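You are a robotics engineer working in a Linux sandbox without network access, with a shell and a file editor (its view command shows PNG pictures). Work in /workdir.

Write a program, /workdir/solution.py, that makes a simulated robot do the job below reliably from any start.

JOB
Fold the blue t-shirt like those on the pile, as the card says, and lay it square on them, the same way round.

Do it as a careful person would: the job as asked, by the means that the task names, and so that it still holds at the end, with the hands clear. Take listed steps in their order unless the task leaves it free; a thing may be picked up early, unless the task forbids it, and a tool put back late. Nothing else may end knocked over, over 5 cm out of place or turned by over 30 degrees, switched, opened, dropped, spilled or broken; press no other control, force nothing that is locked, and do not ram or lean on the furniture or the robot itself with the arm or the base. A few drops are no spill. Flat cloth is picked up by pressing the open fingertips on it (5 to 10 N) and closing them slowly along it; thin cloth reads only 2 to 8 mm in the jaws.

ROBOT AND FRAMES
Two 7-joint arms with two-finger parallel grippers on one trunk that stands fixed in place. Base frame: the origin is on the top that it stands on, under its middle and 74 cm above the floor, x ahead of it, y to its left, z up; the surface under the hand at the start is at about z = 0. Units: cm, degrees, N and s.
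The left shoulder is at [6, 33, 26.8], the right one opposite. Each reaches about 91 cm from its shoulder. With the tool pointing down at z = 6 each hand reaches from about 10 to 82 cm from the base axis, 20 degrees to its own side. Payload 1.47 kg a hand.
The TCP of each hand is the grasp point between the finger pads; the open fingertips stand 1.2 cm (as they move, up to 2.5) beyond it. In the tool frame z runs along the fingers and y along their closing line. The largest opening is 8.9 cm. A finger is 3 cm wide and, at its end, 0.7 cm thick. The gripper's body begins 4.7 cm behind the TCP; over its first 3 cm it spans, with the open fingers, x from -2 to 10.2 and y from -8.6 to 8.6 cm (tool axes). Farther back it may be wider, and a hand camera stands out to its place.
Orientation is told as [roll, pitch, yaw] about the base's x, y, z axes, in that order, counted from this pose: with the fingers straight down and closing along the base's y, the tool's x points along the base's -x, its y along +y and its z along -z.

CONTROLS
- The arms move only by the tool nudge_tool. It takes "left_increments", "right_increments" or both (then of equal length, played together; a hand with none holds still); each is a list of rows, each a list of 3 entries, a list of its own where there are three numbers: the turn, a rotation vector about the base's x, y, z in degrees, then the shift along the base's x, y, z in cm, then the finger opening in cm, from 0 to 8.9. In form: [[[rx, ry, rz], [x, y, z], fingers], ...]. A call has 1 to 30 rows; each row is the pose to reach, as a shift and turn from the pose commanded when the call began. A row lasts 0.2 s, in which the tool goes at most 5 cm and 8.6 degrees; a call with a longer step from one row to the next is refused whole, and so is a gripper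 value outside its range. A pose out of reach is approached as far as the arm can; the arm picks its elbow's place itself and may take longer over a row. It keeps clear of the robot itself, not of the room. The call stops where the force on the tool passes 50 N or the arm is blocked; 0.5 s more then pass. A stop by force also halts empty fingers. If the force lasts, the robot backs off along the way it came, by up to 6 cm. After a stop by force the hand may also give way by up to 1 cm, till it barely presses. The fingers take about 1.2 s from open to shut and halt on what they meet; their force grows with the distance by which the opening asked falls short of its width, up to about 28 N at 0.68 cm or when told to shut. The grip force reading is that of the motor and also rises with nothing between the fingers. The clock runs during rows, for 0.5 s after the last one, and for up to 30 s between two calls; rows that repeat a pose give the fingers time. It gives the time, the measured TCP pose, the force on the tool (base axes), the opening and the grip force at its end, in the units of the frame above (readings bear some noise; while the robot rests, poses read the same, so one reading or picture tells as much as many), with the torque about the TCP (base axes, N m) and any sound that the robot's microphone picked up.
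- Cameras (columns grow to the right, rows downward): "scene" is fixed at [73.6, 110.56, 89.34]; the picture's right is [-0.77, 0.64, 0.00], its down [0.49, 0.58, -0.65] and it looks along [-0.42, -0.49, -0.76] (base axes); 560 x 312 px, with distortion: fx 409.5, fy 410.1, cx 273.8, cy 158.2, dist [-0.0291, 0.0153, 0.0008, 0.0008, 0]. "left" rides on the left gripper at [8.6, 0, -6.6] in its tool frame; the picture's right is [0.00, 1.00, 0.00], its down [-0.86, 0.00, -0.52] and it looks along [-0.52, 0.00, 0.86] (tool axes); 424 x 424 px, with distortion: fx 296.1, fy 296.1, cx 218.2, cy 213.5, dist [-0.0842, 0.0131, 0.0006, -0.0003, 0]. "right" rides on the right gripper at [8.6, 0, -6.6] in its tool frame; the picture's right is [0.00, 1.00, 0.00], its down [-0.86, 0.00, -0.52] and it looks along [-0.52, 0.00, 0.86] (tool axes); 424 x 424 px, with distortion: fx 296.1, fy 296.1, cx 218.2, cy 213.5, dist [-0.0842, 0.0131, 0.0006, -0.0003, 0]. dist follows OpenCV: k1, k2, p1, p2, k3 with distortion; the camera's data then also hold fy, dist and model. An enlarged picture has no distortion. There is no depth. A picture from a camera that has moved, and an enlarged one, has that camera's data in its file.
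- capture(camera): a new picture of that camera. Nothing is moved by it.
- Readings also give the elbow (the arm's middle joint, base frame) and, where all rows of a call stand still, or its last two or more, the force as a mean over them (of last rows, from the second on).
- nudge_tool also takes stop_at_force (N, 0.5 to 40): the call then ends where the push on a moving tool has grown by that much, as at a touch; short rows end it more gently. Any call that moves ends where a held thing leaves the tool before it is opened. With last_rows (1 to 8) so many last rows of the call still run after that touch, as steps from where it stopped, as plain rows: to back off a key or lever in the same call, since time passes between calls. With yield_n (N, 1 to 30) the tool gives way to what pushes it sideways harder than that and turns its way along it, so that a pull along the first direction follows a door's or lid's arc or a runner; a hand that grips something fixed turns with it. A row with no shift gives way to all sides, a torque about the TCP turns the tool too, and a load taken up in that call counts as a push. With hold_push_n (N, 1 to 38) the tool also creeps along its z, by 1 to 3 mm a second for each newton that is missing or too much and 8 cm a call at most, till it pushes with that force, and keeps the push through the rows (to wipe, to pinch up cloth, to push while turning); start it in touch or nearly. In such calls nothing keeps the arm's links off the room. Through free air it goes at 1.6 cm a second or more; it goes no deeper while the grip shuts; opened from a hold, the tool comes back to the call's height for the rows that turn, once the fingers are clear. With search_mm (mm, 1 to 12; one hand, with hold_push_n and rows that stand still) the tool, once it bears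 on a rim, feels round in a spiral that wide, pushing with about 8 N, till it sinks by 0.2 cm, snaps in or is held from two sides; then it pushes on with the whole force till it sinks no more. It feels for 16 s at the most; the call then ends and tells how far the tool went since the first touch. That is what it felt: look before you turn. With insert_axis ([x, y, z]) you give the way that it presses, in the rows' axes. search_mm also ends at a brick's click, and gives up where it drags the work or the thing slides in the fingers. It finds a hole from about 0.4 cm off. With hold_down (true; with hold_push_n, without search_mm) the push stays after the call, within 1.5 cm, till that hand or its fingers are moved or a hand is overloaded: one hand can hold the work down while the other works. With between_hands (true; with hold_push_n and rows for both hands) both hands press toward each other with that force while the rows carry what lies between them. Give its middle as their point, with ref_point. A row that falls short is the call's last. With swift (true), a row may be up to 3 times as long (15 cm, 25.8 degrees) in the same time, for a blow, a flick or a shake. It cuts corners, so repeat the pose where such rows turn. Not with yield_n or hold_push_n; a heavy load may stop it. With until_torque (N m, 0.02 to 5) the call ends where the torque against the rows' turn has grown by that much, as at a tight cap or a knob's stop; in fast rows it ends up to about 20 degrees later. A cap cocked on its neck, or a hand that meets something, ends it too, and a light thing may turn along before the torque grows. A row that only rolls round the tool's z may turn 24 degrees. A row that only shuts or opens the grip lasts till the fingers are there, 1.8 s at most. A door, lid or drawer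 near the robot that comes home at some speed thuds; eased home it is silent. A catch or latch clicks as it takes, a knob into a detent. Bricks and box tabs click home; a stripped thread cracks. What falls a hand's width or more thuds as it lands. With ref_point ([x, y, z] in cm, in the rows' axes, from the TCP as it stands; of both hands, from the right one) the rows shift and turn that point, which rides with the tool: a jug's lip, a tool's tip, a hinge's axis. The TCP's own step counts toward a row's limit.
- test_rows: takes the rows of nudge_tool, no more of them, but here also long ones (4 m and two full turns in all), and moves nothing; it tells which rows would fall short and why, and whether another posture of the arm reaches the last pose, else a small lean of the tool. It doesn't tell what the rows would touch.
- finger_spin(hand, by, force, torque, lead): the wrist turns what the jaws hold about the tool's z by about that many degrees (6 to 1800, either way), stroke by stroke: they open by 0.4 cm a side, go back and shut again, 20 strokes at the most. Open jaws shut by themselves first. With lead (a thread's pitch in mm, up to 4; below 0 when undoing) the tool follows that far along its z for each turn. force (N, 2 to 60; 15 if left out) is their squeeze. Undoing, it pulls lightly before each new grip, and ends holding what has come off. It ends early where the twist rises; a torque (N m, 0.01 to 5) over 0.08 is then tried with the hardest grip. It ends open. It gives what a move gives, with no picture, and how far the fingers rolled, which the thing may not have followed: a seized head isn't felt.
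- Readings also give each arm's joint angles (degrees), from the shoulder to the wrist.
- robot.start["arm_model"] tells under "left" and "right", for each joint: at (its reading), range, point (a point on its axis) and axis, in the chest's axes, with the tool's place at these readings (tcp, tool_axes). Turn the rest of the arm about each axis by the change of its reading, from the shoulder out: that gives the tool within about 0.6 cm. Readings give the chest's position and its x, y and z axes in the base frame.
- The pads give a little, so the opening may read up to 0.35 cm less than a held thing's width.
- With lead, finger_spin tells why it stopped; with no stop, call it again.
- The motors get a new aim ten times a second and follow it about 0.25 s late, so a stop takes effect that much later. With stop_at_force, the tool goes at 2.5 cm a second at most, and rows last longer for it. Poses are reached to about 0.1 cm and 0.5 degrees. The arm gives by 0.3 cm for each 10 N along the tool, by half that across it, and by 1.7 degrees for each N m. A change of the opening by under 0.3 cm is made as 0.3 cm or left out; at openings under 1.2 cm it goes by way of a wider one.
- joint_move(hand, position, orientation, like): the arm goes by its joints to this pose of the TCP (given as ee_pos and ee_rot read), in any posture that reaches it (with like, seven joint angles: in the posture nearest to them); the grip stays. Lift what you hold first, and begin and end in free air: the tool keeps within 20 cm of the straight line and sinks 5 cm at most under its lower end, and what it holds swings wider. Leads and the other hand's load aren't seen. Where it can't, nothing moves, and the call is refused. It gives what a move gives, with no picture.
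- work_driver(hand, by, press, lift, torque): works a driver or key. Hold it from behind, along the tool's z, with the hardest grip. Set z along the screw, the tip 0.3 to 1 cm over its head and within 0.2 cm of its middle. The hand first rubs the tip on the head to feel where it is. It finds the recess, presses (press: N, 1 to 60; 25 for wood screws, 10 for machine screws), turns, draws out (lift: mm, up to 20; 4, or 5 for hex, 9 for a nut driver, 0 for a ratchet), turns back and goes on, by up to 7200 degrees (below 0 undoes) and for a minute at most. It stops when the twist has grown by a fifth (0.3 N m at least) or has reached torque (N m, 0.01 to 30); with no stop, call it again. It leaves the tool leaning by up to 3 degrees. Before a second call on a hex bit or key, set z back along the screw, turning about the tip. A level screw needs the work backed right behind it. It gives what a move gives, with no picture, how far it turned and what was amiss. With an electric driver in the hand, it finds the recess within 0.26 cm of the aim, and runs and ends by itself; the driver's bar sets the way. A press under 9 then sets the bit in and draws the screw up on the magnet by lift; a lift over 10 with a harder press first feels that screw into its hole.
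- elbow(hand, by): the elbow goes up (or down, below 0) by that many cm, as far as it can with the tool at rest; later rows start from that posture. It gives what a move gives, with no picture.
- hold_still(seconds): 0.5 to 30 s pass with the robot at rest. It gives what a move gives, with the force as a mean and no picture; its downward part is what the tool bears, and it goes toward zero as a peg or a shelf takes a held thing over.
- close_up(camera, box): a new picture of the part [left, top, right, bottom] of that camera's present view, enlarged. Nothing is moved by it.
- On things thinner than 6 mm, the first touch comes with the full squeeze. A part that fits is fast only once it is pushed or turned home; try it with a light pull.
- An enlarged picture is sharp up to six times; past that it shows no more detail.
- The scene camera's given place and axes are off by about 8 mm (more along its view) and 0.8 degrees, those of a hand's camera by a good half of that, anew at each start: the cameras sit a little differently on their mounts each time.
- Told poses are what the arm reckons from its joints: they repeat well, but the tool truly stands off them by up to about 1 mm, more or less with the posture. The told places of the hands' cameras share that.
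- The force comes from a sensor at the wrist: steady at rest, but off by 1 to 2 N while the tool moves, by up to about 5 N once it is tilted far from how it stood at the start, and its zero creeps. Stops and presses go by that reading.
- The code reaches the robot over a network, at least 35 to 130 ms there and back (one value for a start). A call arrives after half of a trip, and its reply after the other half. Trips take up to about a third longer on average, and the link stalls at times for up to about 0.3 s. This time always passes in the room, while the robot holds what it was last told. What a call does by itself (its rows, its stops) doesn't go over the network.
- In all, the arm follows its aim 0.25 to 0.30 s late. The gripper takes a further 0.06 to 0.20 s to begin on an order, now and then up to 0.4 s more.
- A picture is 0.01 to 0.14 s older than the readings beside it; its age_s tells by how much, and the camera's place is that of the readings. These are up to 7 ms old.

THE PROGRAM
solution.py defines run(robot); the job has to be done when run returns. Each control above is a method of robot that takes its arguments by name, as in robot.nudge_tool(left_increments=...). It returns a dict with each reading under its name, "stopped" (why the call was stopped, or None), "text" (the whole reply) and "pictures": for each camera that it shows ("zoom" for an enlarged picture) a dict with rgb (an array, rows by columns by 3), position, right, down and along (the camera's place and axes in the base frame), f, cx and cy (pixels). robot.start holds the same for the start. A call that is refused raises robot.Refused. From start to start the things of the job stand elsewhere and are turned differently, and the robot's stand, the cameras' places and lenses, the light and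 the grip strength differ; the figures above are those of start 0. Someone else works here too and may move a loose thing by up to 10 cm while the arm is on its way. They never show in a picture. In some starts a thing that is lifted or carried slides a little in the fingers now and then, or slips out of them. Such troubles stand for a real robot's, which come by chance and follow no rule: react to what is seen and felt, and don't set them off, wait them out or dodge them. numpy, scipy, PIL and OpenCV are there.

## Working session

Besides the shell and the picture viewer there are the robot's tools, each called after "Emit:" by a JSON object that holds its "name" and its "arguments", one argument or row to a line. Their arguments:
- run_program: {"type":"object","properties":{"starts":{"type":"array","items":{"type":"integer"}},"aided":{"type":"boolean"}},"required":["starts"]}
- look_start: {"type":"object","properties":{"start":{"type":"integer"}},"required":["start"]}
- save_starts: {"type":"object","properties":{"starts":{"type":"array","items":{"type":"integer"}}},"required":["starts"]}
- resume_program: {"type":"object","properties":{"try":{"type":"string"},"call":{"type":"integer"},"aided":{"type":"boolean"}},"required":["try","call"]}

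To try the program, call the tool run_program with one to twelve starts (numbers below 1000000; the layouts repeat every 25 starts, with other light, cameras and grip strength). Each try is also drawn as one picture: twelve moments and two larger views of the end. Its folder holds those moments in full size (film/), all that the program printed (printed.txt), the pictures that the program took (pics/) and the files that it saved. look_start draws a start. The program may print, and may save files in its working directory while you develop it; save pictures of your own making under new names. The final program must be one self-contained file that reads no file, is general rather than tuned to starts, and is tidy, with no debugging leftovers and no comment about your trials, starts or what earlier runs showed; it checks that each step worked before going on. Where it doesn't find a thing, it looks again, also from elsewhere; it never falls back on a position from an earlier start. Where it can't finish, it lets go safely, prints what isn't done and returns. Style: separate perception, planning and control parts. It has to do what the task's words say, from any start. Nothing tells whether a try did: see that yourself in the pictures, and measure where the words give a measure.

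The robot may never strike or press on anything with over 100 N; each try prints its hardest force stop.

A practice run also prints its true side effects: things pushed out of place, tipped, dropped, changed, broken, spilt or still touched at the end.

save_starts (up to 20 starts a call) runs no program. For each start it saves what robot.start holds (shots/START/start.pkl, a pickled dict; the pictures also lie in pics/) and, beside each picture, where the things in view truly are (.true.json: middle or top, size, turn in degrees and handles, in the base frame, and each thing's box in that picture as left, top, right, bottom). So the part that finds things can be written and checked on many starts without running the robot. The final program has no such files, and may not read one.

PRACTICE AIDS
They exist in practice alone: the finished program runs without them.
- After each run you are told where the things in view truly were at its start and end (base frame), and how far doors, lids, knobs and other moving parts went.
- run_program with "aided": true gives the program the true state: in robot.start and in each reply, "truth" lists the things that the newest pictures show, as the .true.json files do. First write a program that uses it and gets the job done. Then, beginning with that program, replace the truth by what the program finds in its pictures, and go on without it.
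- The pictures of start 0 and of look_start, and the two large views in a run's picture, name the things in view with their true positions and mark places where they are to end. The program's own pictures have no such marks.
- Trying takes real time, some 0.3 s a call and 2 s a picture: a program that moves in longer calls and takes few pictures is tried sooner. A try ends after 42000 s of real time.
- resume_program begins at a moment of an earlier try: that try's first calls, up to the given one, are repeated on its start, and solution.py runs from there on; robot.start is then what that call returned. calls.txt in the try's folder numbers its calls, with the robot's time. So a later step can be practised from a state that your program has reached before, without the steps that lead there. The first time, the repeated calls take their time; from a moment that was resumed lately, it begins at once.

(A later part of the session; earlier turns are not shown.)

```bash
cd /workdir && cat src/c_plan.py src/d_control.py
```

```text
# ------------------------------------------------------------------ planning

class Aim:
    """Where a hand's shut fingertips go. Yaw is the side that its camera stands out to;
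    lean points to where the wrist stands and is as long as the tilt in degrees."""

    FIELDS = ("tip", "yaw", "opening", "lean")

    def __init__(self, tip=None, yaw=None, opening=None, lean=None):
        self.tip = None if tip is None else np.asarray(tip, float)
        self.lean = None if lean is None else np.zeros(2) + lean
        self.yaw, self.opening = yaw, opening

    def after(self, last):
        return Aim(*[getattr(last if getattr(self, name) is None else self, name) for name in self.FIELDS])

    def toward(self, other, share):
        return Aim(*[(1 - share) * getattr(self, name) + share * getattr(other, name) for name in self.FIELDS])


def both(left, right, **pace):
    return {"left": left, "right": right, **pace}


def other(hand):
    return HANDS[1 - HANDS.index(hand)]


def excess(amount):
    return max(0.0, float(amount))


class Site:
    """The table, with x toward its front edge and y along that edge toward the pile and on to the table's end."""

    def __init__(self, edge, end, pile, shoulders):
        self.edge, self.end = edge, end
        self.home = self.pile = pile
        self.shoulders = {hand: shoulders[hand][:2] for hand in HANDS}
        self.mast = -0.25 * (self.shoulders["left"] + self.shoulders["right"])
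        self.bed = self.plan_bed()
        self.parking = self.plan_parking()
        self.clearing = self.plan_clearing()
        self.loading, self.stand = self.plan_loading()

    def crowding(self, hand, xy):
        """By how much a hand there lacks room from the robot itself."""
        limits = ((self.shoulders[hand], 21.0), (self.shoulders[other(hand)], 15.0), (self.mast, 12.0))
        return sum(excess(limit - distance(xy, centre)) for centre, limit in limits)

    def rubbing(self, line):
        """By how much cloth along that line lacks room from the robot's feet."""
        return sum(excess(9.0 - np.linalg.norm(along(line) - foot, axis=1).min())
                   for foot in (self.mast, *self.shoulders.values()))

    def plan_bed(self):
        """Where the open shirt lies: along the table's edge, the collar away from the pile."""
        def cost(bed):
            spots = (("right", (-17, 14)), ("right", (12, 0)), ("left", (-15, 62)), ("left", (-12, 2)))
            rubbing = self.rubbing(bed.outer([[-FOLD_HALF, 2], [-FOLD_HALF, HEM_CORNER[1]]]))
            return (3 * sum(self.crowding(hand, bed.outer(spot)) for hand, spot in spots) + 8 * rubbing
                    + 0.1 * abs(bed.origin[1] + BED_LENGTH - self.home.origin[1]) + 0.3 * bed.origin[0])

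        return min((Placement([self.edge - inset, y], 0) for inset in (22, 23, 24)
                    for y in np.arange(-30.0, min(10.0, self.end - BED_LENGTH - 3))), key=cost)

    def plan_parking(self):
        """Where the pile waits while the shirt needs the room."""
        clear = self.bed.origin[1] + BED_LENGTH
        if self.home.origin[1] > clear - 1:
            return self.home
        return Placement([self.home.origin[0] + 0.7, min(clear + 3, self.end - 3)], 0)

    def plan_clearing(self):
        """Where the shirt is lifted by the right hand and its tail is within the left one's reach."""
        def cost(spot):
            return (self.crowding("left", spot - [10, 0]) + self.crowding("right", spot + TAIL_DRAG)
                    + excess(distance(spot, self.shoulders["right"]) - 66) + excess(spot[1] - self.bed.origin[1] - 48)
                    + 0.1 * abs(spot[1] - self.bed.origin[1] - 37))

        return min((np.array([self.edge - 20, y]) for y in range(-10, 60)), key=cost)

    def plan_loading(self):
        """Where the pile is within reach of both hands, and where the folded shirt lies beside it."""
        def cost(places):
            pile, stand = places
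            stretch = distance(pile.outer(PILE_HALF * [0.9, -0.9]), self.shoulders["right"])
            moved = distance(pile.origin, self.home.origin)
            rubbing = sum(self.rubbing(place.outer([[-18.5, -13], [-18.5, 13]])) for place in places)
            crowding = (self.crowding("right", stand.outer([16, -12])) + self.crowding("left", stand.outer([-6, 13]))
                        + self.crowding("left", pile.outer([-6, 13])))
            return (excess(stretch - 76) + 4 * (rubbing + crowding) + 3 * (moved > 0) + 0.1 * moved
                    + 0.3 * (pile.origin[0] - self.home.origin[0]) + 0.05 * distance(pile.origin, stand.origin))

        piles = [Placement(self.home.origin + [x, y], self.home.angle) for x in (0, 3) for y in range(-40, 8, 2)]
        return min(((pile, Placement([self.edge - 22, pile.origin[1] - gap], 0))
                    for pile in piles for gap in (35, 39, 43)), key=cost)

    @property
    def pile_start(self):
        return self.pile.outer(PILE_HALF * [[1, -1], [-1, -1]])[:, 1].min()

    def floor(self, xy):
        """The highest thing that fingers can meet there."""
        return PILE_TOP if (abs(self.pile.inner(xy[:2])) - PILE_HALF).max() < 2.0 else 0.0

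    def above(self, xy, height):
        return at(xy, self.floor(xy) + height)

    def rest(self, hand):
        """Where a hand waits, out of the other's way."""
        offset, height = ([22, 42], 46) if hand == "left" else ([31, 4], 35)
        return Aim(at(self.shoulders[hand] + offset, height), 45, WIDE, 0)

    @staticmethod
    def lookout(xy, height, yaw=0.0):
        """Where the left hand's camera looks down on that spot."""
        return Aim(at(xy, height), yaw, WIDE, -18 * heading(yaw))

    def overview(self, hand):
        """Where that hand's camera sees all of the open shirt."""
        if hand == "left":
            return Aim([self.edge - 21, self.bed.origin[1] + 40, 56], 0, WIDE, [-18, 7])
        return Aim([self.edge - 21, self.bed.origin[1] + 22, 52], 0, WIDE, [-18, -14])

    def grip(self, hand, xy, closing, opening=3.5):
        """A pinch on the table with the fingers closing along that bearing and the camera away from the arm."""
        xy = np.array([min(xy[0], self.edge - 2.8), xy[1]])
        outward = bearing(xy - self.shoulders[hand]) - (20 if hand == "right" else 0)
        return Aim(self.above(xy, 0), outward + wrap(closing + 90 - outward, 180), opening, 0)

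    def corner_grip(self, hand, corner, closing=None):
        return self.grip(hand, corner.outer([-1.9, 0]), corner.angle if closing is None else closing, 4.0)


def loose_end(outline, site):
    """The corner of a heap that most clearly is an end of the shirt."""
    return min(outline.corners(3.0), key=lambda corner: corner.width + 90 * (corner.origin[0] > site.edge - 1))


def tail_end(outline):
    """The corner that trailed last; of two that lie about as far, the one farther in on the table."""
    corners = outline.corners()
    farthest = max(corners, key=lambda corner: corner.origin[1])
    rivals = [corner for corner in corners if corner.origin[1] > farthest.origin[1] - 9 and corner.width < 135]
    return min(rivals + [farthest], key=lambda corner: corner.origin[0])


def laying_path(site, span, overreach):
    """Held by a shoulder and the hem, the shirt hangs out before the table and is then drawn onto it over the edge.

    The overreach is how much farther out from the shirt's middle the hem is held."""
    def held(x, z, rise, lean=0.0, **pace):
        y = site.bed.origin[1] + SHOULDER_GRIP[1]
        return both(Aim([x, y + np.sqrt(span ** 2 - rise ** 2), z + rise], 90, lean=[lean, 0]),
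                    Aim([x, y, z], 90, lean=0), **pace)

    fold = site.bed.origin[0] - FOLD_HALF
    return [held(site.edge + 8, 50, overreach), held(site.edge + 8, 50, overreach, rows=3),
            held(site.edge + 7, 22, overreach), held(site.edge + 4, 5, overreach),
            held(fold + 8, 4.5, overreach, 8, speed=15), held(fold, 1.8 + overreach / 3, overreach, 14, speed=12)]


def turning_over(strip, spots):
    """Arcs over the outer fold line. Each spot tells where the held point would lie in the open shirt."""
    path = []
    for angle in (50, 90, 130, 180):
        station = {"speed": 15.0, "rows": 3}
        for hand, (across, down) in spots.items():
            flap = (across - FOLD_HALF - 0.7) * heading(angle)
            station[hand] = Aim(at(strip.outer([FOLD_HALF + flap[0], down]), max(2.2, 0.9 * flap[1] + 0.7)))
        path.append(station)
    return path


def folding_line(site, strip, middle, half):
    """Where the shoulders are drawn back to, to straighten the shirt before they are carried over."""
    hem = strip.outer([0, HEM_CORNER[1] - 5])

    def cost(line):
        spots = {"left": line.outer([-half, 2]), "right": line.outer([half, 0])}
        crowding = sum(site.crowding(hand, spot) for hand, spot in spots.items())
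        overlap = excess(line.outer([0, FOLD_TRAVEL + 9])[1] - site.pile_start)
        return 4 * crowding + overlap + 0.3 * distance(line.origin, middle)

    origins = [middle + [x, y] @ strip.axes for x in range(0, 4) for y in range(-14, -4)]
    return min((Placement(origin, bearing(hem - origin) - 90) for origin in origins), key=cost)


# ------------------------------------------------------------------- control

class Arms:
    """Both arms, moved by their fingertips in the working frame."""

    FINGER = 2.5
    HAND_LENGTH = 27.2
    WRIST_OFFSET = 7.6
    WRIST_RANGE = (19.0, 62.5)
    TRUNK_CLEARANCE = 15.0

    def __init__(self, robot):
        self.robot = robot
        self.state = robot.start
        self.model = robot.start["arm_model"]
        self.aims = {}
        self.camera_bias = {}
        self.set_frame(0.0)

    def set_frame(self, angle):
        for aim in self.aims.values():
            aim.tip = spin(self.angle - angle).apply(aim.tip)
            aim.lean = spin(self.angle - angle).apply(at(aim.lean, 0))[:2]
            aim.yaw += self.angle - angle
        self.angle = angle
        self.to_base = spin(angle)
        chest = np.array(self.state["chest position"])
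        self.shoulders = {hand: spin(-angle).apply(chest + self.model[hand]["point"][0]) for hand in HANDS}

    def call(self, name, **arguments):
        try:
            reply = getattr(self.robot, name)(**arguments)
        except self.robot.Refused as refusal:
            raise Trouble(f"{name} was refused: {refusal}")
        if "left_ee_pos" in reply:
            self.state = reply
        return reply

    def picture(self, camera):
        data = self.call("capture", camera=camera)["pictures"][camera]
        return Picture(data, self.to_base.inv(), self.camera_bias.get(camera, (0.0, 0.0)))

    def measured(self, hand):
        return (np.array(self.state[hand + "_ee_pos"], float),
                Rotation.from_euler("xyz", self.state[hand + "_ee_rot"], degrees=True))

    def tip(self, hand):
        position, turn = self.measured(hand)
        return self.to_base.inv().apply(position - self.FINGER * turn.apply(UP))

    def force(self, hand):
        return self.to_base.inv().apply(self.state[hand + "_wrist_force"])

    def holds(self, hand):
        return self.aims[hand].opening == 0 and self.state[hand + "_opening"] > 0.09

    def contorted(self, hand):
        angles = self.state[hand + "_joint angles"]
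        return max(abs(angles[2]), abs(angles[4])) > 25

    def azimuth(self, hand, xy):
        return bearing(self.to_base.apply(at(xy, 0) - self.shoulders[hand])) - self.angle

    def leaning(self, hand, aim):
        """The hand's turn: as asked, but leaning as far as the arm's reach and the trunk demand."""
        turn = Rotation.from_rotvec(np.cross(UP, at(aim.lean, 0)), degrees=True) * spin(aim.yaw + 180)
        ahead = at(heading(-self.angle), 0)
        crowding = np.clip((self.TRUNK_CLEARANCE - aim.tip @ ahead) / self.HAND_LENGTH, 0, 0.7)
        turn = Rotation.from_rotvec(np.cross(UP, ahead) * np.arcsin(crowding)) * turn
        offset = aim.tip - self.shoulders[hand]
        hinge = np.cross(unit(at(offset, 0)), UP)
        angles = np.radians(np.arange(-40, 110, 0.5))
        backs = Rotation.from_rotvec(angles[:, None] * hinge).apply(turn.apply(UP))
        wrists = offset + self.HAND_LENGTH * backs + self.WRIST_OFFSET * np.cross(hinge, backs)
        stretch = np.linalg.norm(wrists, axis=1)
        excess = np.maximum(0, np.maximum(self.WRIST_RANGE[0] - stretch, stretch - self.WRIST_RANGE[1]))
        excess += np.maximum(0, 12.0 - wrists @ unit(at(offset, 0)))
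        return Rotation.from_rotvec(angles[np.argmin(excess + 5.0 * abs(angles))] * hinge) * turn

    def levelled(self, hand, aim):
        """The aim, turned as little as it takes for both fingertips of a leaning hand to touch."""
        def cost(yaw):
            tilt = abs(self.leaning(hand, Aim(yaw=yaw).after(aim)).apply([0, 1, 0])[2])
            return 1000 * max(0.0, tilt - 0.1) + abs(yaw - aim.yaw)

        return Aim(yaw=min(aim.yaw + np.arange(-90, 91, 10), key=cost)).after(aim)

    def pose(self, hand, aim):
        turn = self.to_base * self.leaning(hand, aim)
        return self.to_base.apply(aim.tip) + self.FINGER * turn.apply(UP), turn

    def swing(self, hand, aim):
        """Take an empty hand there by its joints, elbow up and wrist in the middle of its range."""
        position, turn = self.pose(hand, aim)
        sense = np.sign(self.model[hand]["axis"][0][2])
        azimuth = self.azimuth(hand, aim.tip)
        like = [sense * (azimuth + self.angle), -15, 0, 90, 0, 80, sense * wrap(azimuth - aim.yaw)]
        self.call("joint_move", hand=hand, position=position.tolist(),
                  orientation=turn.as_euler("xyz", degrees=True).tolist(), like=[float(q) for q in like])
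        self.aims[hand] = aim

    def relax(self, hand):
        """Bring the arm back to its usual posture, if it finds a way there."""
        try:
            self.swing(hand, self.aims[hand])
        except Trouble:
            pass

    def leg(self, starts, goals, speed, least_rows):
        """Poses from the starts to the goals, one a row, within the limits of a row."""
        longest = max(np.linalg.norm(goals[hand].tip - starts[hand].tip) for hand in goals)
        count = max(least_rows, int(np.ceil(longest / (0.2 * speed))))

        def poses(share):
            aims = {hand: starts[hand].toward(goals[hand], share) for hand in goals}
            return {hand: (*self.pose(hand, aim), aim.opening) for hand, aim in aims.items()}

        rows, last = [], poses(0.0)
        for index in range(1, count + 1):
            following = poses(index / count)
            turns = {hand: (following[hand][1] * last[hand][1].inv()).as_rotvec() for hand in goals}
            parts = int(np.ceil(max(max(np.linalg.norm(following[hand][0] - last[hand][0]) / 4.8,
                                        np.degrees(np.linalg.norm(turns[hand])) / 8.0, 0.1) for hand in goals)))
            for share in np.arange(1, parts + 1) / parts:
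                rows.append({hand: ((1 - share) * last[hand][0] + share * following[hand][0],
                                    Rotation.from_rotvec(share * turns[hand]) * last[hand][1],
                                    following[hand][2]) for hand in goals})
            last = following
        return rows

    def move(self, *stations, **options):
        """Go through the stations: dicts of an Aim for each hand that moves, with speed (cm/s) or rows."""
        hands = [hand for hand in HANDS if any(hand in station for station in stations)]
        aims, rows = {hand: self.aims[hand] for hand in hands}, []
        for station in stations:
            goals = {hand: station.get(hand, Aim()).after(aims[hand]) for hand in hands}
            rows += self.leg(aims, goals, station.get("speed", 22.0), station.get("rows", 1))
            aims = goals
        origins = {hand: self.measured(hand) for hand in hands}
        stopped = None
        while rows and not stopped:
            rows = self.lead_in(origins, rows[0]) + rows
            batch, rows = rows[:30], rows[30:]
            increments = {hand + "_increments": [
                [(row[hand][1] * origins[hand][1].inv()).as_rotvec(degrees=True).tolist(),
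                 (row[hand][0] - origins[hand][0]).tolist(), float(np.clip(row[hand][2], 0, WIDE))]
                for row in batch] for hand in hands}
            stopped = self.call("nudge_tool", **increments, **options)["stopped"]
            for hand in hands:
                on_track = distance(self.measured(hand)[0], batch[-1][hand][0]) < 0.8
                origins[hand] = batch[-1][hand][:2] if on_track else self.measured(hand)
        for hand in hands:
            astray = stopped or np.linalg.norm(self.tip(hand) - aims[hand].tip) > 1.5
            self.aims[hand] = Aim(self.tip(hand)).after(aims[hand]) if astray else aims[hand]
        return stopped

    @staticmethod
    def lead_in(origins, row):
        """Rows that bridge the gap if the hands stand too far from the first row."""
        turns = {hand: (row[hand][1] * turn.inv()).as_rotvec() for hand, (_, turn) in origins.items()}
        parts = int(np.ceil(max(max(np.linalg.norm(row[hand][0] - origins[hand][0]) / 4.98,
                                    np.degrees(np.linalg.norm(turns[hand])) / 8.55) for hand in origins)))
        return [{hand: (position + (row[hand][0] - position) * index / parts,
                        Rotation.from_rotvec(turns[hand] * index / parts) * turn, row[hand][2])
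                 for hand, (position, turn) in origins.items()} for index in range(1, parts)]
```

```bash
cd /workdir && cat src/e_job.py
```

```text
class Job:
    """The steps of the job, each checked before the next."""

    def __init__(self, robot):
        self.arms = Arms(robot)
        self.site = None

    # -- looking

    def survey(self):
        """Find the pile, the table's edge and its end; two views of the pile tell how the camera sits."""
        arms = self.arms
        arms.swing("right", Aim([36, -40, 35], 0, WIDE, 0))
        for spot, yaw in (([37, 40], 15), ([25, 58], 15), ([45, 25], 0), ([40, 55], -30)):
            arms.swing("left", Aim(at(spot, 58), yaw, WIDE, -31 * heading(yaw)))
            pile = find_pile(arms.picture("left")) or find_pile(arms.picture("scene"))
            if pile is None:
                continue
            sightings = []
            for turn in (120, 0):
                self.go({"left": Site.lookout(pile.outer(PRINT_ON_PILE), 56, pile.angle + turn)})
                sightings.append(find_pile(arms.picture("left"), pile.origin))
            if all(sightings):
                shift = (sightings[0].origin - sightings[1].origin) @ pile.axes.T
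                bias = np.linalg.solve(Placement([0, 0], 120).axes.T - np.eye(2), shift)
                arms.camera_bias["left"] = bias * (np.linalg.norm(bias) < 2)
            picture = arms.picture("left")
            pile = find_pile(picture, pile.origin)
            edge = pile and find_edge(picture, pile, (17, 45), (-50, 25))
            if edge:
                break
        else:
            raise Trouble("the pile and the table's edge were not found")
        room = free_run(picture, Placement(pile.origin, edge.angle + 90), (21, 50))
        frame = Placement([0, 0], edge.angle)
        pile = Placement(frame.inner(pile.origin), pile.angle - edge.angle)
        arms.set_frame(edge.angle)
        self.site = Site(frame.inner(edge.origin)[0], pile.origin[1] + room, pile, arms.shoulders)

    def view_from(self, lookout, hand="left"):
        """A picture of that hand's camera. The other hand makes way unless it holds the shirt."""
        arms, idle = self.arms, other(hand)
        self.go({hand: lookout} if arms.holds(idle) else {hand: lookout, idle: self.site.rest(idle)})
        for arm in HANDS:
            if arms.contorted(arm) and not arms.holds(arm):
                arms.relax(arm)
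        if distance(arms.tip(hand), lookout.tip) > 8:
            raise Trouble(f"the {hand} hand has no room to look")
        return arms.picture(hand)

    def look(self, height=0.5, lookout=None, hand="left"):
        """The shirt's outline on the bare table."""
        site = self.site
        picture = self.view_from(lookout or site.overview(hand), hand)
        return TopView(picture, site.edge, (site.bed.origin[1] - 35, site.pile_start - 1), height).cloth()

    def look_at_pile(self, expected):
        for shift, height in ((0, 50), (-18, 58), (12, 58)):
            pile = find_pile(self.view_from(Site.lookout(expected + [0, shift], height)), expected)
            if pile:
                self.site.pile = pile
                return pile
        raise Trouble("the pile is not in view")

    # -- handling

    def go(self, *stations):
        stopped = self.arms.move(*stations)
        if stopped:
            raise Trouble(stopped)

    def carry(self, *stations):
        self.go(*stations)
        for hand in HANDS:
            if self.arms.aims[hand].opening == 0 and not self.arms.holds(hand):
                raise Trouble(f"the {hand} hand has no cloth in it")

    def touch(self, grips, force):
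        arms = self.arms
        grips = {hand: arms.levelled(hand, grip) for hand, grip in grips.items()}
        self.go({hand: Aim(at(grip.tip, 14)).after(grip) for hand, grip in grips.items()},
                {hand: Aim(grip.tip + 2.2 * UP) for hand, grip in grips.items()})
        for hand, grip in grips.items():
            if distance(arms.tip(hand)[:2], grip.tip[:2]) > 1.5:
                raise Trouble(f"the {hand} hand does not get there")
            arms.move({hand: Aim(at(grip.tip, -1.5)), "speed": 2.5}, stop_at_force=force)

    def pinch(self, grips):
        self.touch(grips, 5.0)
        self.carry({hand: Aim(self.arms.aims[hand].tip - 0.08 * UP) for hand in grips},
                   {hand: Aim(opening=0) for hand in grips})

    def release(self, wipes):
        """Let go, stroking the pinched edge flat on the way out."""
        ends = {hand: self.arms.aims[hand].tip + at(wipe, 0) for hand, wipe in wipes.items()}
        ends = {hand: at(end, max(end[2], self.site.floor(end) + 1.5)) for hand, end in ends.items()}
        self.go({hand: Aim(opening=2.5) for hand in ends},
                {**{hand: Aim(end) for hand, end in ends.items()}, "speed": 8.0},
                {hand: Aim(end + 12 * UP) for hand, end in ends.items()})

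    def slide(self, hand, start, goal, spot, yaw):
        """Press two fingertips on that spot of a flat thing and slide it to its goal."""
        arms = self.arms
        self.touch({hand: Aim(self.site.above(start.outer(spot), 0), yaw, WIDE, 0)}, 3.5)
        yaw, height = arms.aims[hand].yaw, arms.tip(hand)[2]
        places = [start.toward(goal, share) for share in (0.25, 0.5, 0.75, 1.0)]
        arms.move({hand: Aim(), "rows": 3},
                  *[{hand: Aim(at(place.outer(spot), height), yaw + place.angle - start.angle), "speed": 11.0}
                    for place in places], hold_push_n=7.0)
        lifted = {hand: Aim(at(arms.tip(hand), 14))}
        if arms.move(lifted):
            self.go(lifted)

    def put_down(self):
        """Bring whatever the hands still hold over the bare table and let go of it there."""
        arms, site = self.arms, self.site
        holding = [hand for hand in HANDS if arms.holds(hand)]
        for hand in HANDS:
            if hand not in holding:
                arms.move({hand: Aim(opening=4.0)}, {hand: Aim(at(arms.tip(hand), max(arms.tip(hand)[2], 25)))},
                          {hand: site.rest(hand)})
        if holding:
            gaps = {"left": 14.0, "right": -14.0} if len(holding) == 2 else {holding[0]: 0.0}
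            spots = {hand: site.clearing + [0, gap] for hand, gap in gaps.items()}
            arms.move({hand: Aim(at(arms.tip(hand), max(arms.tip(hand)[2], 30))) for hand in holding},
                      {hand: Aim(at(spot, 70), lean=0) for hand, spot in spots.items()},
                      {hand: Aim(at(spot, 12)) for hand, spot in spots.items()})
            arms.move({hand: Aim(opening=5.0) for hand in holding},
                      {hand: Aim(at(spot, 30)) for hand, spot in spots.items()})

    # -- making room

    def slide_pile(self, goal):
        pile = self.look_at_pile(self.site.pile.origin)
        for _ in range(4):
            if distance(pile.origin, goal.origin) < 2.0:
                return
            self.slide("left", pile, goal, [-0.5, -3], pile.angle + 90)
            pile = self.look_at_pile(goal.origin)
        raise Trouble("the pile does not slide")

    def push_pile_home(self):
        """With the fingertips against the lowest shirt's side, so that the top one is left as it lies."""
        site = self.site
        for _ in range(4):
            shift = site.pile.inner(site.home.origin)
            if np.linalg.norm(shift) < 3.5:
                return
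            behind = -np.sign(shift[1]) * site.pile.axes[1]
            start, end = site.pile.origin + 19 * behind, site.home.origin + 15 * behind
            self.go({"left": Aim(at(start, 16), site.pile.angle + 90, WIDE, 15 * behind)},
                    {"left": Aim(at(start, -0.5)), "speed": 12.0}, {"left": Aim(at(end, -0.5)), "speed": 8.0},
                    {"left": Aim(at(end + 3 * behind, 0))}, {"left": Aim(at(end + 3 * behind, 14))})
            self.look_at_pile(site.home.origin)
        raise Trouble("the pile is not back in its place")

    # -- opening the heap

    def take_end(self, corner):
        """The right hand takes a corner; the left one fetches it first if it lies too far off."""
        site = self.site
        if distance(corner.origin, site.shoulders["right"]) > 82 or site.crowding("right", corner.origin) > 3:
            spot = np.array([site.edge - 18, site.clearing[1] - 12])
            self.go({"right": site.rest("right")})
            self.pinch({"left": site.corner_grip("left", corner)})
            self.carry({"left": Aim(at(corner.origin, 20))}, {"left": Aim(at(spot + [0, 8], 30))},
                       {"left": Aim(at(spot, 2))})
            self.release({"left": (0, -3)})
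            corner = min(self.look().corners(), key=lambda found: distance(found.origin, spot))
        self.go({"left": site.rest("left")})
        self.pinch({"right": site.corner_grip("right", corner)})

    def take_tail(self):
        """The shirt hangs out from the right hand and trails on the table; the left takes its far end."""
        site = self.site
        self.carry({"right": Aim(at((self.arms.tip("right")[:2] + site.clearing) / 2, 22))},
                   {"right": Aim(at(site.clearing, 80), 90, lean=0)}, {"rows": 4},
                   {"right": Aim(at(site.clearing + TAIL_DRAG, 48)), "speed": 18})
        self.pinch({"left": site.corner_grip("left", tail_end(self.look()))})

    def spread(self):
        """Raise both held points and draw them gently apart. Gives the length of cloth between them."""
        arms, site = self.arms, self.site
        middle = np.array([site.edge + 3, site.bed.origin[1] + 39])

        def apart(width, **pace):
            return both(Aim(at(middle + [0, width / 2], 56), 90, lean=0),
                        Aim(at(middle - [0, width / 2], 56), 90, lean=0), **pace)

        self.carry({hand: Aim(at(arms.tip(hand), max(arms.tip(hand)[2], 16))) for hand in HANDS},
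                   apart(np.clip(distance(arms.tip("left"), arms.tip("right")), 40, 56)))
        arms.move(apart(80, speed=2.5), stop_at_force=2.0)
        if not all(arms.holds(hand) for hand in HANDS):
            raise Trouble("the shirt slipped out while it was spread")
        return distance(arms.tip("left"), arms.tip("right"))

    def drape(self, span):
        """Lay what hangs between the hands on the table, its lowest part outermost. The right lets go and looks."""
        site = self.site
        right = np.array([site.edge - 34, site.bed.origin[1] + 8])
        left = right + [0, span - 1.5]
        self.carry(both(Aim(at(left + [24, 0], 44)), Aim(at(right + [24, 0], 44))),
                   both(Aim(at(left, 32)), Aim(at(right, 32)), speed=16),
                   both(Aim(site.above(left, 5)), Aim(at(right, 3))))
        self.release({"right": (0, -2)})
        return self.look(hand="right")

    def take_by_side(self):
        """From a corner in the right hand, regrip till it has a shoulder and the left the hem below it.

        Under both sleeves hangs the whole hem. Under a sleeve and the opposite hem corner hangs the other
        sleeve, with its shoulder and the collar."""
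        site = self.site
        self.take_tail()
        while True:
            self.mind_time()
            span = self.spread()
            outline = self.drape(span)
            corners = outline.corners()
            lowest = max(corners, key=lambda corner: corner.origin[0] - 0.1 * corner.width)
            hem = find_hem(outline, site.edge - 22) if span > 55 else None
            shirt = find_shoulder(outline, lowest.origin) if span > 55 else None
            if shirt and not hem:
                self.pinch({"right": Aim(at(shirt.outer(SHOULDER_GRIP), 0), shirt.angle + 90, 3.5, 0)})
                return self.spread()
            self.release({"left": (0, 0)})
            if hem:
                sleeve = min(corners, key=lambda corner: corner.origin[1])
                side = Placement(hem[0].origin, bearing(hem[1].origin - hem[0].origin))
                self.pinch(both(site.grip("left", side.outer([38, 1.7]), side.angle), site.corner_grip("right", sleeve)))
            else:
                self.take_end(lowest)
                self.take_tail()

    def lay_out(self, span, overreach):
        """Draw the shirt onto the table; the side that lies beyond the hands comes to lie on top."""
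        self.carry(*laying_path(self.site, span, overreach))
        self.release({hand: (-2.5, 0) for hand in HANDS})
        outline = self.look()
        shirt, miss = fit_open_shirt(outline, self.site.bed, self.site.edge)
        if miss > 4.0:
            raise Trouble("the shirt does not lie open")
        return outline, shirt

    def turn_over(self, outline, shirt):
        """Lift the open shirt by both ends of its outer fold line and lay it out on its other face."""
        inside = Placement(shirt.outer([SHOULDER[0], 30]), shirt.angle)
        ends = {hand: inside.turned(outward).outer([np.median(outline.reach(inside, outward, (-1, 1))[1]) - 1.9, 0])
                for hand, outward in (("left", 90), ("right", -90))}
        self.pinch({hand: self.site.grip(hand, end, shirt.angle) for hand, end in ends.items()})
        self.carry({hand: Aim(at(end - [4, 0], 16)) for hand, end in ends.items()},
                   {hand: Aim(at(end - [4, 0], 44)) for hand, end in ends.items()})
        return self.lay_out(distance(*ends.values()) + 0.7, 0.0)

    def open_out(self):
        """Bring the shirt to lie open, back up, with its inner side and sleeve folded in. Gives its outline."""
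        site = self.site
        heap = self.look().points.mean(0)
        self.take_end(loose_end(self.look(0.5, Site.lookout([site.edge - 22, heap[1]], 44)), site))
        span = self.take_by_side()
        outline, shirt = self.turn_over(*self.lay_out(min(span - 0.5, 57.5), 5.0))
        if outline.shows_print():
            outline, shirt = self.turn_over(outline, shirt)
        if outline.shows_print():
            raise Trouble("the shirt does not lie on its front")
        return outline

    # -- folding

    def fold_outer_side(self, outline):
        site = self.site
        strip = fit_strip(outline, site.bed)
        hem = min(outline.corners(), key=lambda corner: distance(corner.origin, strip.outer(HEM_CORNER)))
        sleeve = strip.outer([outline.reach(strip, 0, (11, 13))[1].min() - 2, 12])
        grips = {"left": site.grip("left", hem.origin - [1.6, 1.8] @ strip.axes, strip.angle),
                 "right": site.grip("right", sleeve, strip.angle)}
        if distance(hem.origin, strip.outer(HEM_CORNER)) > 7 or strip.inner(grips["right"].tip[:2])[0] < FOLD_HALF + 4:
            raise Trouble("the outer side does not lie open on the table")
        self.pinch(grips)
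        drawn = Placement(strip.outer([PINCH_DRAW, 0]), strip.angle)
        self.carry(*turning_over(drawn, {hand: drawn.inner(grip.tip[:2]) for hand, grip in grips.items()}))
        self.release({hand: -2 * strip.axes[0] for hand in HANDS})

    def fold_outer_sleeve(self):
        site = self.site
        outline = self.look()
        strip = fit_strip(outline, site.bed)
        points = strip.inner(outline.points)
        points = points[points[:, 1] < 22]
        if points[:, 0].max() < FOLD_HALF + 2:
            return
        tip = points[points[:, 0] > points[:, 0].max() - 2.5].mean(0)
        self.pinch({"right": site.grip("right", strip.outer(tip), strip.angle)})
        self.carry(*turning_over(strip, {"right": SLEEVE_TIP - [2.5, 0]})[1:])
        self.release({"right": -3 * strip.axes[0]})

    def fold_across(self):
        """Carry the shoulders over to the hem, so that the hem ends up behind and the front on top."""
        site = self.site
        outline = self.look(1.0)
        strip = fit_strip(outline, site.bed)
        widths = outline.reach(strip, 0, (8, 57))[1] + FOLD_HALF
        if widths.max() > 33 or widths.min() < 23:
            raise Trouble("the sides are not folded in evenly")
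        grips = {}
        for hand, outward, span in (("left", 180, (-9, -6)), ("right", 0, (6, 9))):
            across = (np.median(outline.reach(strip, outward, span)[1]) - 1.9) * heading(outward)[0]
            down = 1.2 - np.median(outline.reach(strip, -90, (across - 1, across + 1))[1])
            grips[hand] = Aim(at(strip.outer([across, down]), 0), strip.angle, 3.5, 0)
        middle = (grips["left"].tip + grips["right"].tip)[:2] / 2
        half = distance(grips["left"].tip, grips["right"].tip) / 2 + 0.4
        line = folding_line(site, strip, middle, half)

        def held(travel, height, lean, speed=18.0):
            return both(*[Aim(at(line.outer([x, travel]), height), line.angle, lean=lean * line.axes[1])
                          for x in (-half, half)], speed=speed)

        self.pinch(grips)
        self.carry({hand: Aim(at(grip.tip, 4)) for hand, grip in grips.items()},
                   held(0, 6, 30, 12), held(0, 17, 45, 12))
        self.carry(held(12, 17, 65), held(FOLD_TRAVEL - 26, 17.5, 35), held(FOLD_TRAVEL - 8.5, 18.5, 25), {"rows": 2},
                   held(FOLD_TRAVEL - 2.5, 10, 25, 12), held(FOLD_TRAVEL, 2, 25, 12))
        self.release({hand: 5 * line.axes[1] for hand in HANDS})

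    # -- putting it on the pile

    def turn_round(self):
        """Slide the folded shirt to its stand, turning it the way round of the pile."""
        stand = self.site.stand
        parcel = find_parcel(self.look(1.5))
        for _ in range(4):
            self.slide("right", parcel, stand, [3, -2], parcel.angle + 90)
            parcel = find_parcel(self.look(1.5, Site.lookout(stand.origin, 48)))
            if abs(wrap(stand.angle - parcel.angle)) < 12 and distance(stand.origin, parcel.origin) < 3:
                return parcel
        raise Trouble("the folded shirt did not turn")

    def stack_by_fold(self, parcel):
        """Lift the folded shirt by both ends of its fold and lay it on the pile, collar first."""
        pile = self.site.pile
        hold = parcel.size / 2 - [1.5, 2.4]
        sides = {"left": 1, "right": -1}
        self.pinch({hand: Aim(at(parcel.outer(hold * [1, side]), 0.8), parcel.angle + 90, 4.0, 0)
                    for hand, side in sides.items()})

        def held(frame, back, height, speed=18.0):
            return {**{hand: Aim(at(frame.outer([hold[0] - back, side * hold[1]]), height), frame.angle + 90)
                       for hand, side in sides.items()}, "speed": speed}

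        length = parcel.size[0] - 2
        high = PILE_TOP + length + 4
        self.carry(held(parcel, 0, 8, 12), held(parcel, 8, 24), held(parcel, 18, high),
                   held(pile, length - 2, high, 15), {"rows": 5})
        self.carry(*[held(pile, back, PILE_TOP + height, 12) for back, height in
                     ((length - 3, length), (22, length - 6), (13, 19), (5, 10), (1.5, 4), (0.5, 2.2))])
        self.release({hand: 3 * pile.axes[0] for hand in HANDS})

    def stack_by_sides(self, parcel):
        """Lift the folded shirt by both sides, with the hem, and lay it on the pile, fold first."""
        pile = self.site.pile
        hem = 2 * parcel.size[0] - HEM_CORNER[1] + 1
        hold = hem + 3.0 - parcel.size[0] / 2
        sides = {"left": 1, "right": -1}
        spots = {hand: side * (np.median(parcel.outline.reach(parcel, 90 * side, (-side * hold - 2, -side * hold + 2))[1])
                               - 2.0) for hand, side in sides.items()}
        self.pinch({hand: Aim(at(parcel.outer([hold, across]), 0.8), parcel.angle, 4.5, 0)
                    for hand, across in spots.items()})

        def held(frame, ahead, height, lean, speed=18.0):
            return {**{hand: Aim(at(frame.outer([hold + ahead, across - 1.0 * sides[hand]]), height), frame.angle,
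                                 lean=lean * frame.axes[0]) for hand, across in spots.items()}, "speed": speed}

        length = parcel.size[0] / 2 - hold
        high = PILE_TOP + length + 5
        self.carry(held(parcel, 0, 8, 10, 12), held(parcel, 12, high, 40), held(pile, length + 1, high, 40, 15),
                   {"rows": 5})
        self.carry(*[held(pile, ahead, PILE_TOP + height, lean, 12) for ahead, height, lean in
                     ((length, length, 40), (11, 18, 45), (3, 9, 45), (0, 3, 35), (0, 1.8, 10))])
        self.release({hand: 4 * side * pile.axes[1] for hand, side in sides.items()})

    def mind_time(self):
        if self.arms.state["clock"] > TIME_LIMIT:
            raise Trouble("time is up")
```

```bash
cd /workdir && ls dev && cat dev/mk.sh dev/dbg.py dev/f1.py dev/r1.py dev/ed.py dev/lg.sh; ls runs; ls runs/022_start13 runs/020_start13
```

```text
bb.py
col.py
dbg.py
e1.py
e2.py
e3.py
e4.py
e5.py
e6.py
e7.py
ed.py
f1.py
f2.py
g1.py
g2.py
g3.py
geo.py
hv.py
job0.py
lay25.py
lg.sh
lib.py
lib0.py
mk.sh
mock.py
mont.py
p1.py
pv.py
r1.py
rect.py
sc.py
sh.py
sn.py
t1.py
t2.py
tops.py
tr.py
tv.py
#!/bin/bash
cd /workdir
cat src/[a-e]_*.py dev/dbg.py $1 > solution.py
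python -c "exec(open('solution.py').read())"; python -m pyflakes solution.py 2>/dev/null; date


# ---- development only
import time, pickle, json, os, traceback
np.set_printoptions(precision=1,suppress=True,linewidth=200)
def log(*a): print(*a,file=open('log.txt','a'))
_call=Arms.call
DEV={}
def _dcall(s,name,**k):
    t=time.time(); s.n=getattr(s,'n',0)+1; DEV['arms']=s
    try: r=_call(s,name,**k)
    except Trouble as e:
        log(f'#{s.n} REFUSED',e); raise
    if name in('capture','close_up'):
        out=[]
        for th in r.get('truth') or []:
            if th['name']=='blue t-shirt':
                s.P=P=s.to_base.inv().apply(np.array(th['own_corners']+[th['neck']])); out+=['TRUTH',*P,'open',th['lies_open'],'top',th['top_z'],{k:v for k,v in th.items() if k not in('name','centre','corners','top_z','own_corners','lies_open','neck','box')} or '']
            elif th['name'].startswith('folded') and th['centre'][2]>2: out+=['PILE',s.to_base.inv().apply(th['centre'])[:2],round(wrap(th['yaw']-90-s.angle,180),1)]
        log(f"#{s.n} pic {k.get('camera')}",*out)
    else:
        extra=[l for l in r['text'].split('\n') if 'reach' in l or 'short' in l or 'sound' in l or 'heard' in l]
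        log(f"#{s.n} {name[:5]} real {time.time()-t:.0f} t={s.state['clock']}",*[f"| {h[0]} {s.tip(h)} F{s.force(h)} o{s.state[h+'_opening']} q{[int(q) for q in s.state[h+'_joint angles']]}" for h in HANDS if h+'_increments' in k or k.get('hand')==h],(r.get('stopped') or '')[:110],*extra)
    return r
Arms.call=_dcall
def fmt(o):
    if isinstance(o,Placement): return f"<{o.origin} {o.angle:.1f} {getattr(o,'size','')}{round(getattr(o,'width',0)) or ''}>"
    if isinstance(o,Aim): return f"Aim({o.tip} y{o.yaw and round(o.yaw)})"
    if isinstance(o,(tuple,list)): return '('+' '.join(fmt(x) for x in o)+')'
    if isinstance(o,dict): return ' '.join(k[0]+':'+fmt(v) for k,v in o.items())
    if isinstance(o,float): return f'{o:.1f}'
    return str(o) if isinstance(o,(str,int,np.ndarray)) else ''
def enc(o):
    if isinstance(o,dict): return {k:enc(v) for k,v in o.items()}
    if isinstance(o,list): return [enc(v) for v in o]
    if type(o).__name__ in globals() and hasattr(o,'__dict__') and not isinstance(o,Rotation): return ('@'+type(o).__name__,enc(o.__dict__))
    return o
def dec(o):
    if isinstance(o,tuple) and len(o)==2 and isinstance(o[0],str) and o[0][0]=='@':
        x=object.__new__(globals()[o[0][1:]]); x.__dict__.update(dec(o[1])); return x
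    if isinstance(o,dict): return {k:dec(v) for k,v in o.items()}
    if isinstance(o,list): return [dec(v) for v in o]
    return o
def _wrap(name,f,job=False):
    def g(*a,**k):
        if job:
            j=a[0]; n=getattr(j.arms,'n',0); log('>>',name,fmt(a[1:])); DEV['step']=name if name not in('pinch','look','slide') else DEV.get('step')
            if name not in('pinch','look','slide'): pickle.dump(enc(dict(angle=j.arms.angle,aims=j.arms.aims,site=j.site,n=n)),open(f'ck_{n:03d}_{name}.pkl','wb'))
        try: r=f(*a,**k)
        except Exception as e:
            log('!!',name,repr(e)[:150]); raise
        if fmt(r): log('  =',name,fmt(r))
        return r
    return g
for _n in list(vars(Job)):
    if _n[0]!='_' and callable(getattr(Job,_n)) and _n not in('go','carry','touch','release','look','view_from','mind_time','look_at_pile'): setattr(Job,_n,_wrap(_n,getattr(Job,_n),True))
for _n in 'find_pile find_edge fit_open_shirt fit_strip find_parcel loose_end tail_end find_hem find_shoulder folding_line free_run'.split():
    if _n in globals(): globals()[_n]=_wrap(_n,globals()[_n])
_shirt=TopView.cloth
def _dshirt(v,*a,**k):
    o=None
    try: o=_shirt(v,*a,**k); return o
    finally:
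        A=DEV['arms']; np.savez_compressed(f"top_{A.n:03d}_{DEV['step']}.npz",rgb=v.rgb.astype(np.uint8),o=v.xy[0,0],mask=o.mask if o else is_blue(v.rgb),P=getattr(A,'P',np.zeros((0,3))))
TopView.cloth=_dshirt
_carry=Job.carry
def _dcarry(j,*st,**k):
    try: _carry(j,*st,**k)
    finally:
        if DEV['step'] in FILM: j.arms.picture('scene')
Job.carry=_dcarry
FILM=('turn_over','lay_out','fold_outer_side','fold_across','stack_by_fold','stack_by_sides','stack')
def restore(job,d,ck):
    import glob
    c=dec(pickle.load(open(f'/workdir/runs/{d}/{ck}.pkl','rb')))
    job.arms.set_frame(c['angle']); job.arms.aims=c['aims']; job.site=c['site']; job.arms.n=c['n']; DEV['arms']=job.arms
import glob
def which(robot):
    for f in glob.glob('/workdir/shots/*/start.pkl'):
        if distance(pickle.load(open(f,'rb'))['left_ee_pos'],robot.start['left_ee_pos'])<0.05: return int(f.split('/')[-2])
def run(robot):
    j=Job(robot); log(time.ctime()); sid=which(robot)
    try:
        j.survey(); s=j.site; log('site',s.edge,fmt(s.pile),fmt(s.bed)); log('end',s.end,'park',fmt(s.parking),'clear',s.clearing,'load',fmt(s.loading),'stand',fmt(s.stand),'bias',j.arms.camera_bias)
        global TIME_LIMIT; TIME_LIMIT=150
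        j.slide_pile(s.parking)
        j.fold_outer_side(j.open_out()); j.fold_outer_sleeve(); j.fold_across(); parcel=j.turn_round()
        j.slide_pile(s.loading)
        (j.stack_by_fold if sid in(19,10,3,0) else j.stack_by_sides)(parcel)
        DEV['step']='check'
        TopView(j.view_from(Site.lookout(s.pile.origin,50)),s.edge,s.pile.origin[1]+np.array([-35,35]),4.5).cloth()
        j.push_pile_home()
    except Exception: log(traceback.format_exc()[-600:])
    j.arms.picture('scene'); log('END',time.ctime())
def held(x,z,r=0,**k): return both(Aim([x,Y0+np.sqrt(SPAN**2-r*r),z+r],90,lean=0),Aim([x,Y0,z],90,lean=0),**k)
def prof(o,fr,vs):
    for out,sg in((0,1),(180,-1)):
        log('  side',out,np.array([np.median(o.reach(fr,out,(sg*v-1,sg*v+1))[1]) for v in vs]))
def run(robot):
    global Y0,SPAN
    j=Job(robot); log(time.ctime()); restore(j,'020_start13','ck_063_lay_out'); s=j.site; a=j.arms; e=s.edge
    log('site',s.edge,fmt(s.pile),fmt(s.bed)); DEV['step']='lay_out'; Y0=11.0; SPAN=59.3
    try:
        j.go(held(e+8,50))
        for SPAN in (60.5,61.5,62.5):
            j.go(held(e+8,50),{'rows':2})
            if a.force('right')[1]-a.force('left')[1]>8: break
        j.carry(held(e+7,22),held(e+4,10),held(e-18,12),held(e-39,24,6),held(e-39,31,7))
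        j.carry(held(e-34,22,3),held(e-26,17),held(e-13,17))
        j.carry(held(e-6,8,speed=15),held(e-3,2.5,speed=15))
        SPAN=59.3
        j.carry(held(e-5,1.2,speed=10))
        j.release({h:(1.5,0) for h in HANDS})
        o=j.look()
        rough=Placement(o.points.mean(0),0); sd=[o.side(rough,0,(-26,4)),o.side(rough,180,(-4,26))]
        fr=Placement((sd[0].origin+sd[1].origin)/2,(sd[0].angle+sd[1].angle-180)/2)
        fr=Placement(fr.outer([0,np.percentile(fr.inner(o.points)[:,1],0.1)]),fr.angle); log(fmt(fr)); prof(o,fr,range(6,66,6))
        DEV['step']='fold_across'
        ui,uo=[np.median(o.reach(fr,out,(sg*36-1,sg*36+1))[1])-1.9 for out,sg in((180,-1),(0,1))]
        src=Placement(fr.outer([(uo-ui)/2,36.3]),fr.angle+90); half=(ui+uo)/2
        def hold(f,back,z,w=0.5,**k): return both(*[Aim(at(f.outer([-back,sg*(half+w)]),z),f.angle+90,lean=0) for sg in(1,-1)],**k)
        j.pinch({h:Aim(opening=3.5).after(g) for h,g in hold(src,0,0,0).items()})
        dst=Placement([e-5,30],0)
        j.carry(hold(src,0,20),hold(src,0,38))
        top=Placement(dst.outer([-36,0]),0)
        j.carry(*[hold(src.toward(top,t),0,38,rows=3) for t in(.2,.4,.6,.8,1)],{'rows':3})
        j.carry(*[hold(dst,b,z,speed=15) for b,z in((36,35),(34,32),(30,28.5),(20,25))])
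        j.carry(*[hold(dst,b,z,speed=15) for b,z in((10,19),(4,9),(0,2))])
        j.release({h:(2,0) for h in HANDS})
        o=j.look(1.5,Site.lookout([e-22,30],48)); p=find_parcel(o)
        a.picture('scene')
    except Exception: log(traceback.format_exc()[-600:])
    log('END',time.ctime())
import os
os.chdir('/workdir')
def sub(f,a,b,n=1):
    s=open(f).read(); assert s.count(a)>=1,(f,a); open(f,'w').write(s.replace(a,b) if n==0 else s.replace(a,b,n))
def between(f,a,b,new):
    s=open(f).read(); i=s.index(a); j=s.index(b,i) if b else len(s); open(f,'w').write(s[:i]+new+s[j:])
A,B,C,D,E=['src/'+x for x in('a_base.py','b_sight.py','c_plan.py','d_control.py','e_job.py')]
#!/bin/bash
sed -e 's/ q\[[^]]*\]//g' -e 's/stopped in row \([0-9]*\) (\([a-z]*\) hand): the force on the tool changed.*/TOUCH/' -e 's/  */ /g' -e 's/\[ /[/g' -e 's/ \]/]/g' -e 's/nudge real/n/' /workdir/runs/$1/log.txt | cut -c1-${2:-200}
003_start1
004_start1
005_start0
005_start10
005_start11
005_start19
005_start23
005_start3
005_start4
005_start5
006_start0
006_start11
006_start15
006_start19
006_start23
006_start4
007_start0
007_start10
007_start13
007_start15
007_start18
007_start19
007_start22
007_start23
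007_start3
007_start31
007_start36
007_start8
008_start0
008_start10
008_start13
008_start19
008_start23
008_start6
009_start0
010_start19
011_start19
012_start19
013_start101
013_start110
013_start113
013_start119
013_start122
013_start123
014_start0
014_start10
014_start12
014_start15
014_start6
014_start8
015_start10
015_start12
015_start15
016_start0
016_start1
016_start10
016_start11
016_start13
016_start15
016_start19
016_start2
016_start21
016_start23
016_start3
016_start6
017_start0
017_start1
017_start10
017_start13
017_start19
017_start23
018_start1
018_start13
018_start23
019_start10
019_start13
019_start16
019_start19
019_start23
019_start3
020_start0
020_start10
020_start13
020_start19
020_start23
020_start3
021_start13
022_start13
runs/020_start13:
calls.txt
ck_000_survey.pkl
ck_008_slide_pile.pkl
ck_020_open_out.pkl
ck_025_take_end.pkl
ck_029_take_by_side.pkl
ck_029_take_tail.pkl
ck_037_spread.pkl
ck_039_drape.pkl
ck_047_spread.pkl
ck_049_lay_out.pkl
ck_056_turn_over.pkl
ck_063_lay_out.pkl
ck_070_fold_outer_side.pkl
ck_078_fold_outer_sleeve.pkl
ck_085_fold_across.pkl
film
film.png
log.txt
pics
printed.txt
solution.py
top_022_open_out.npz
top_025_open_out.npz
top_034_take_tail.npz
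top_044_drape.npz
top_056_lay_out.npz
top_070_lay_out.npz
top_080_fold_outer_sleeve.npz
top_088_fold_across.npz

runs/022_start13:
calls.txt
film
film.png
log.txt
pics
printed.txt
solution.py
top_078_lay_out.npz
top_096_fold_across.npz
```

```bash
cd /workdir && cat dev/tv.py && python dev/tv.py 3 1.5 '.*' '02[012]_start13' && python -c "
from PIL import Image; print(Image.open('v/a.png').size)"
```

```text
# tv.py COLS SCALE PATTERN RUNS : top views with outlines and true corners
from lib import *
import types
cols,k,pat=int(sys.argv[1]),float(sys.argv[2]),sys.argv[3]; ims=[];names=[]
for d in [x for g in sys.argv[4:] for x in sorted(glob.glob('/workdir/runs/'+g))]:
    m=re.search(r'site .*> <\[ *(\S+) +(\S+?) *\]',open(d+'/log.txt').read()); y0=float(m.group(2)) if m else 6
    for f in sorted(glob.glob(d+'/top_*.npz')):
        if not re.search(pat,os.path.basename(f)): continue
        z=np.load(f); v=types.SimpleNamespace(rgb=z['rgb'].astype(float),STEP=0.25); h,w=v.rgb.shape[:2]
        v.xy=lattice((0,h*.25),(0,w*.25),.25)+z['o']; yr=(y0-14,y0+76)
        if 'stack' in f or 'check' in f: yr=(v.xy[0,-1,1]-70,v.xy[0,-1,1])
        D=Draw(v,yr,k); D.outline(types.SimpleNamespace(mask=z['mask']))
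        for p,t in zip(z['P'],['hA','hB','tB','tA','n']): D.dot(p,(255,255,255),t,2)
        ims.append(D.im); names.append(d.split('start')[-1]+' '+os.path.basename(f)[4:-4])
mont(ims,cols,'/workdir/v/a.png',names)
(1452, 1296)
```

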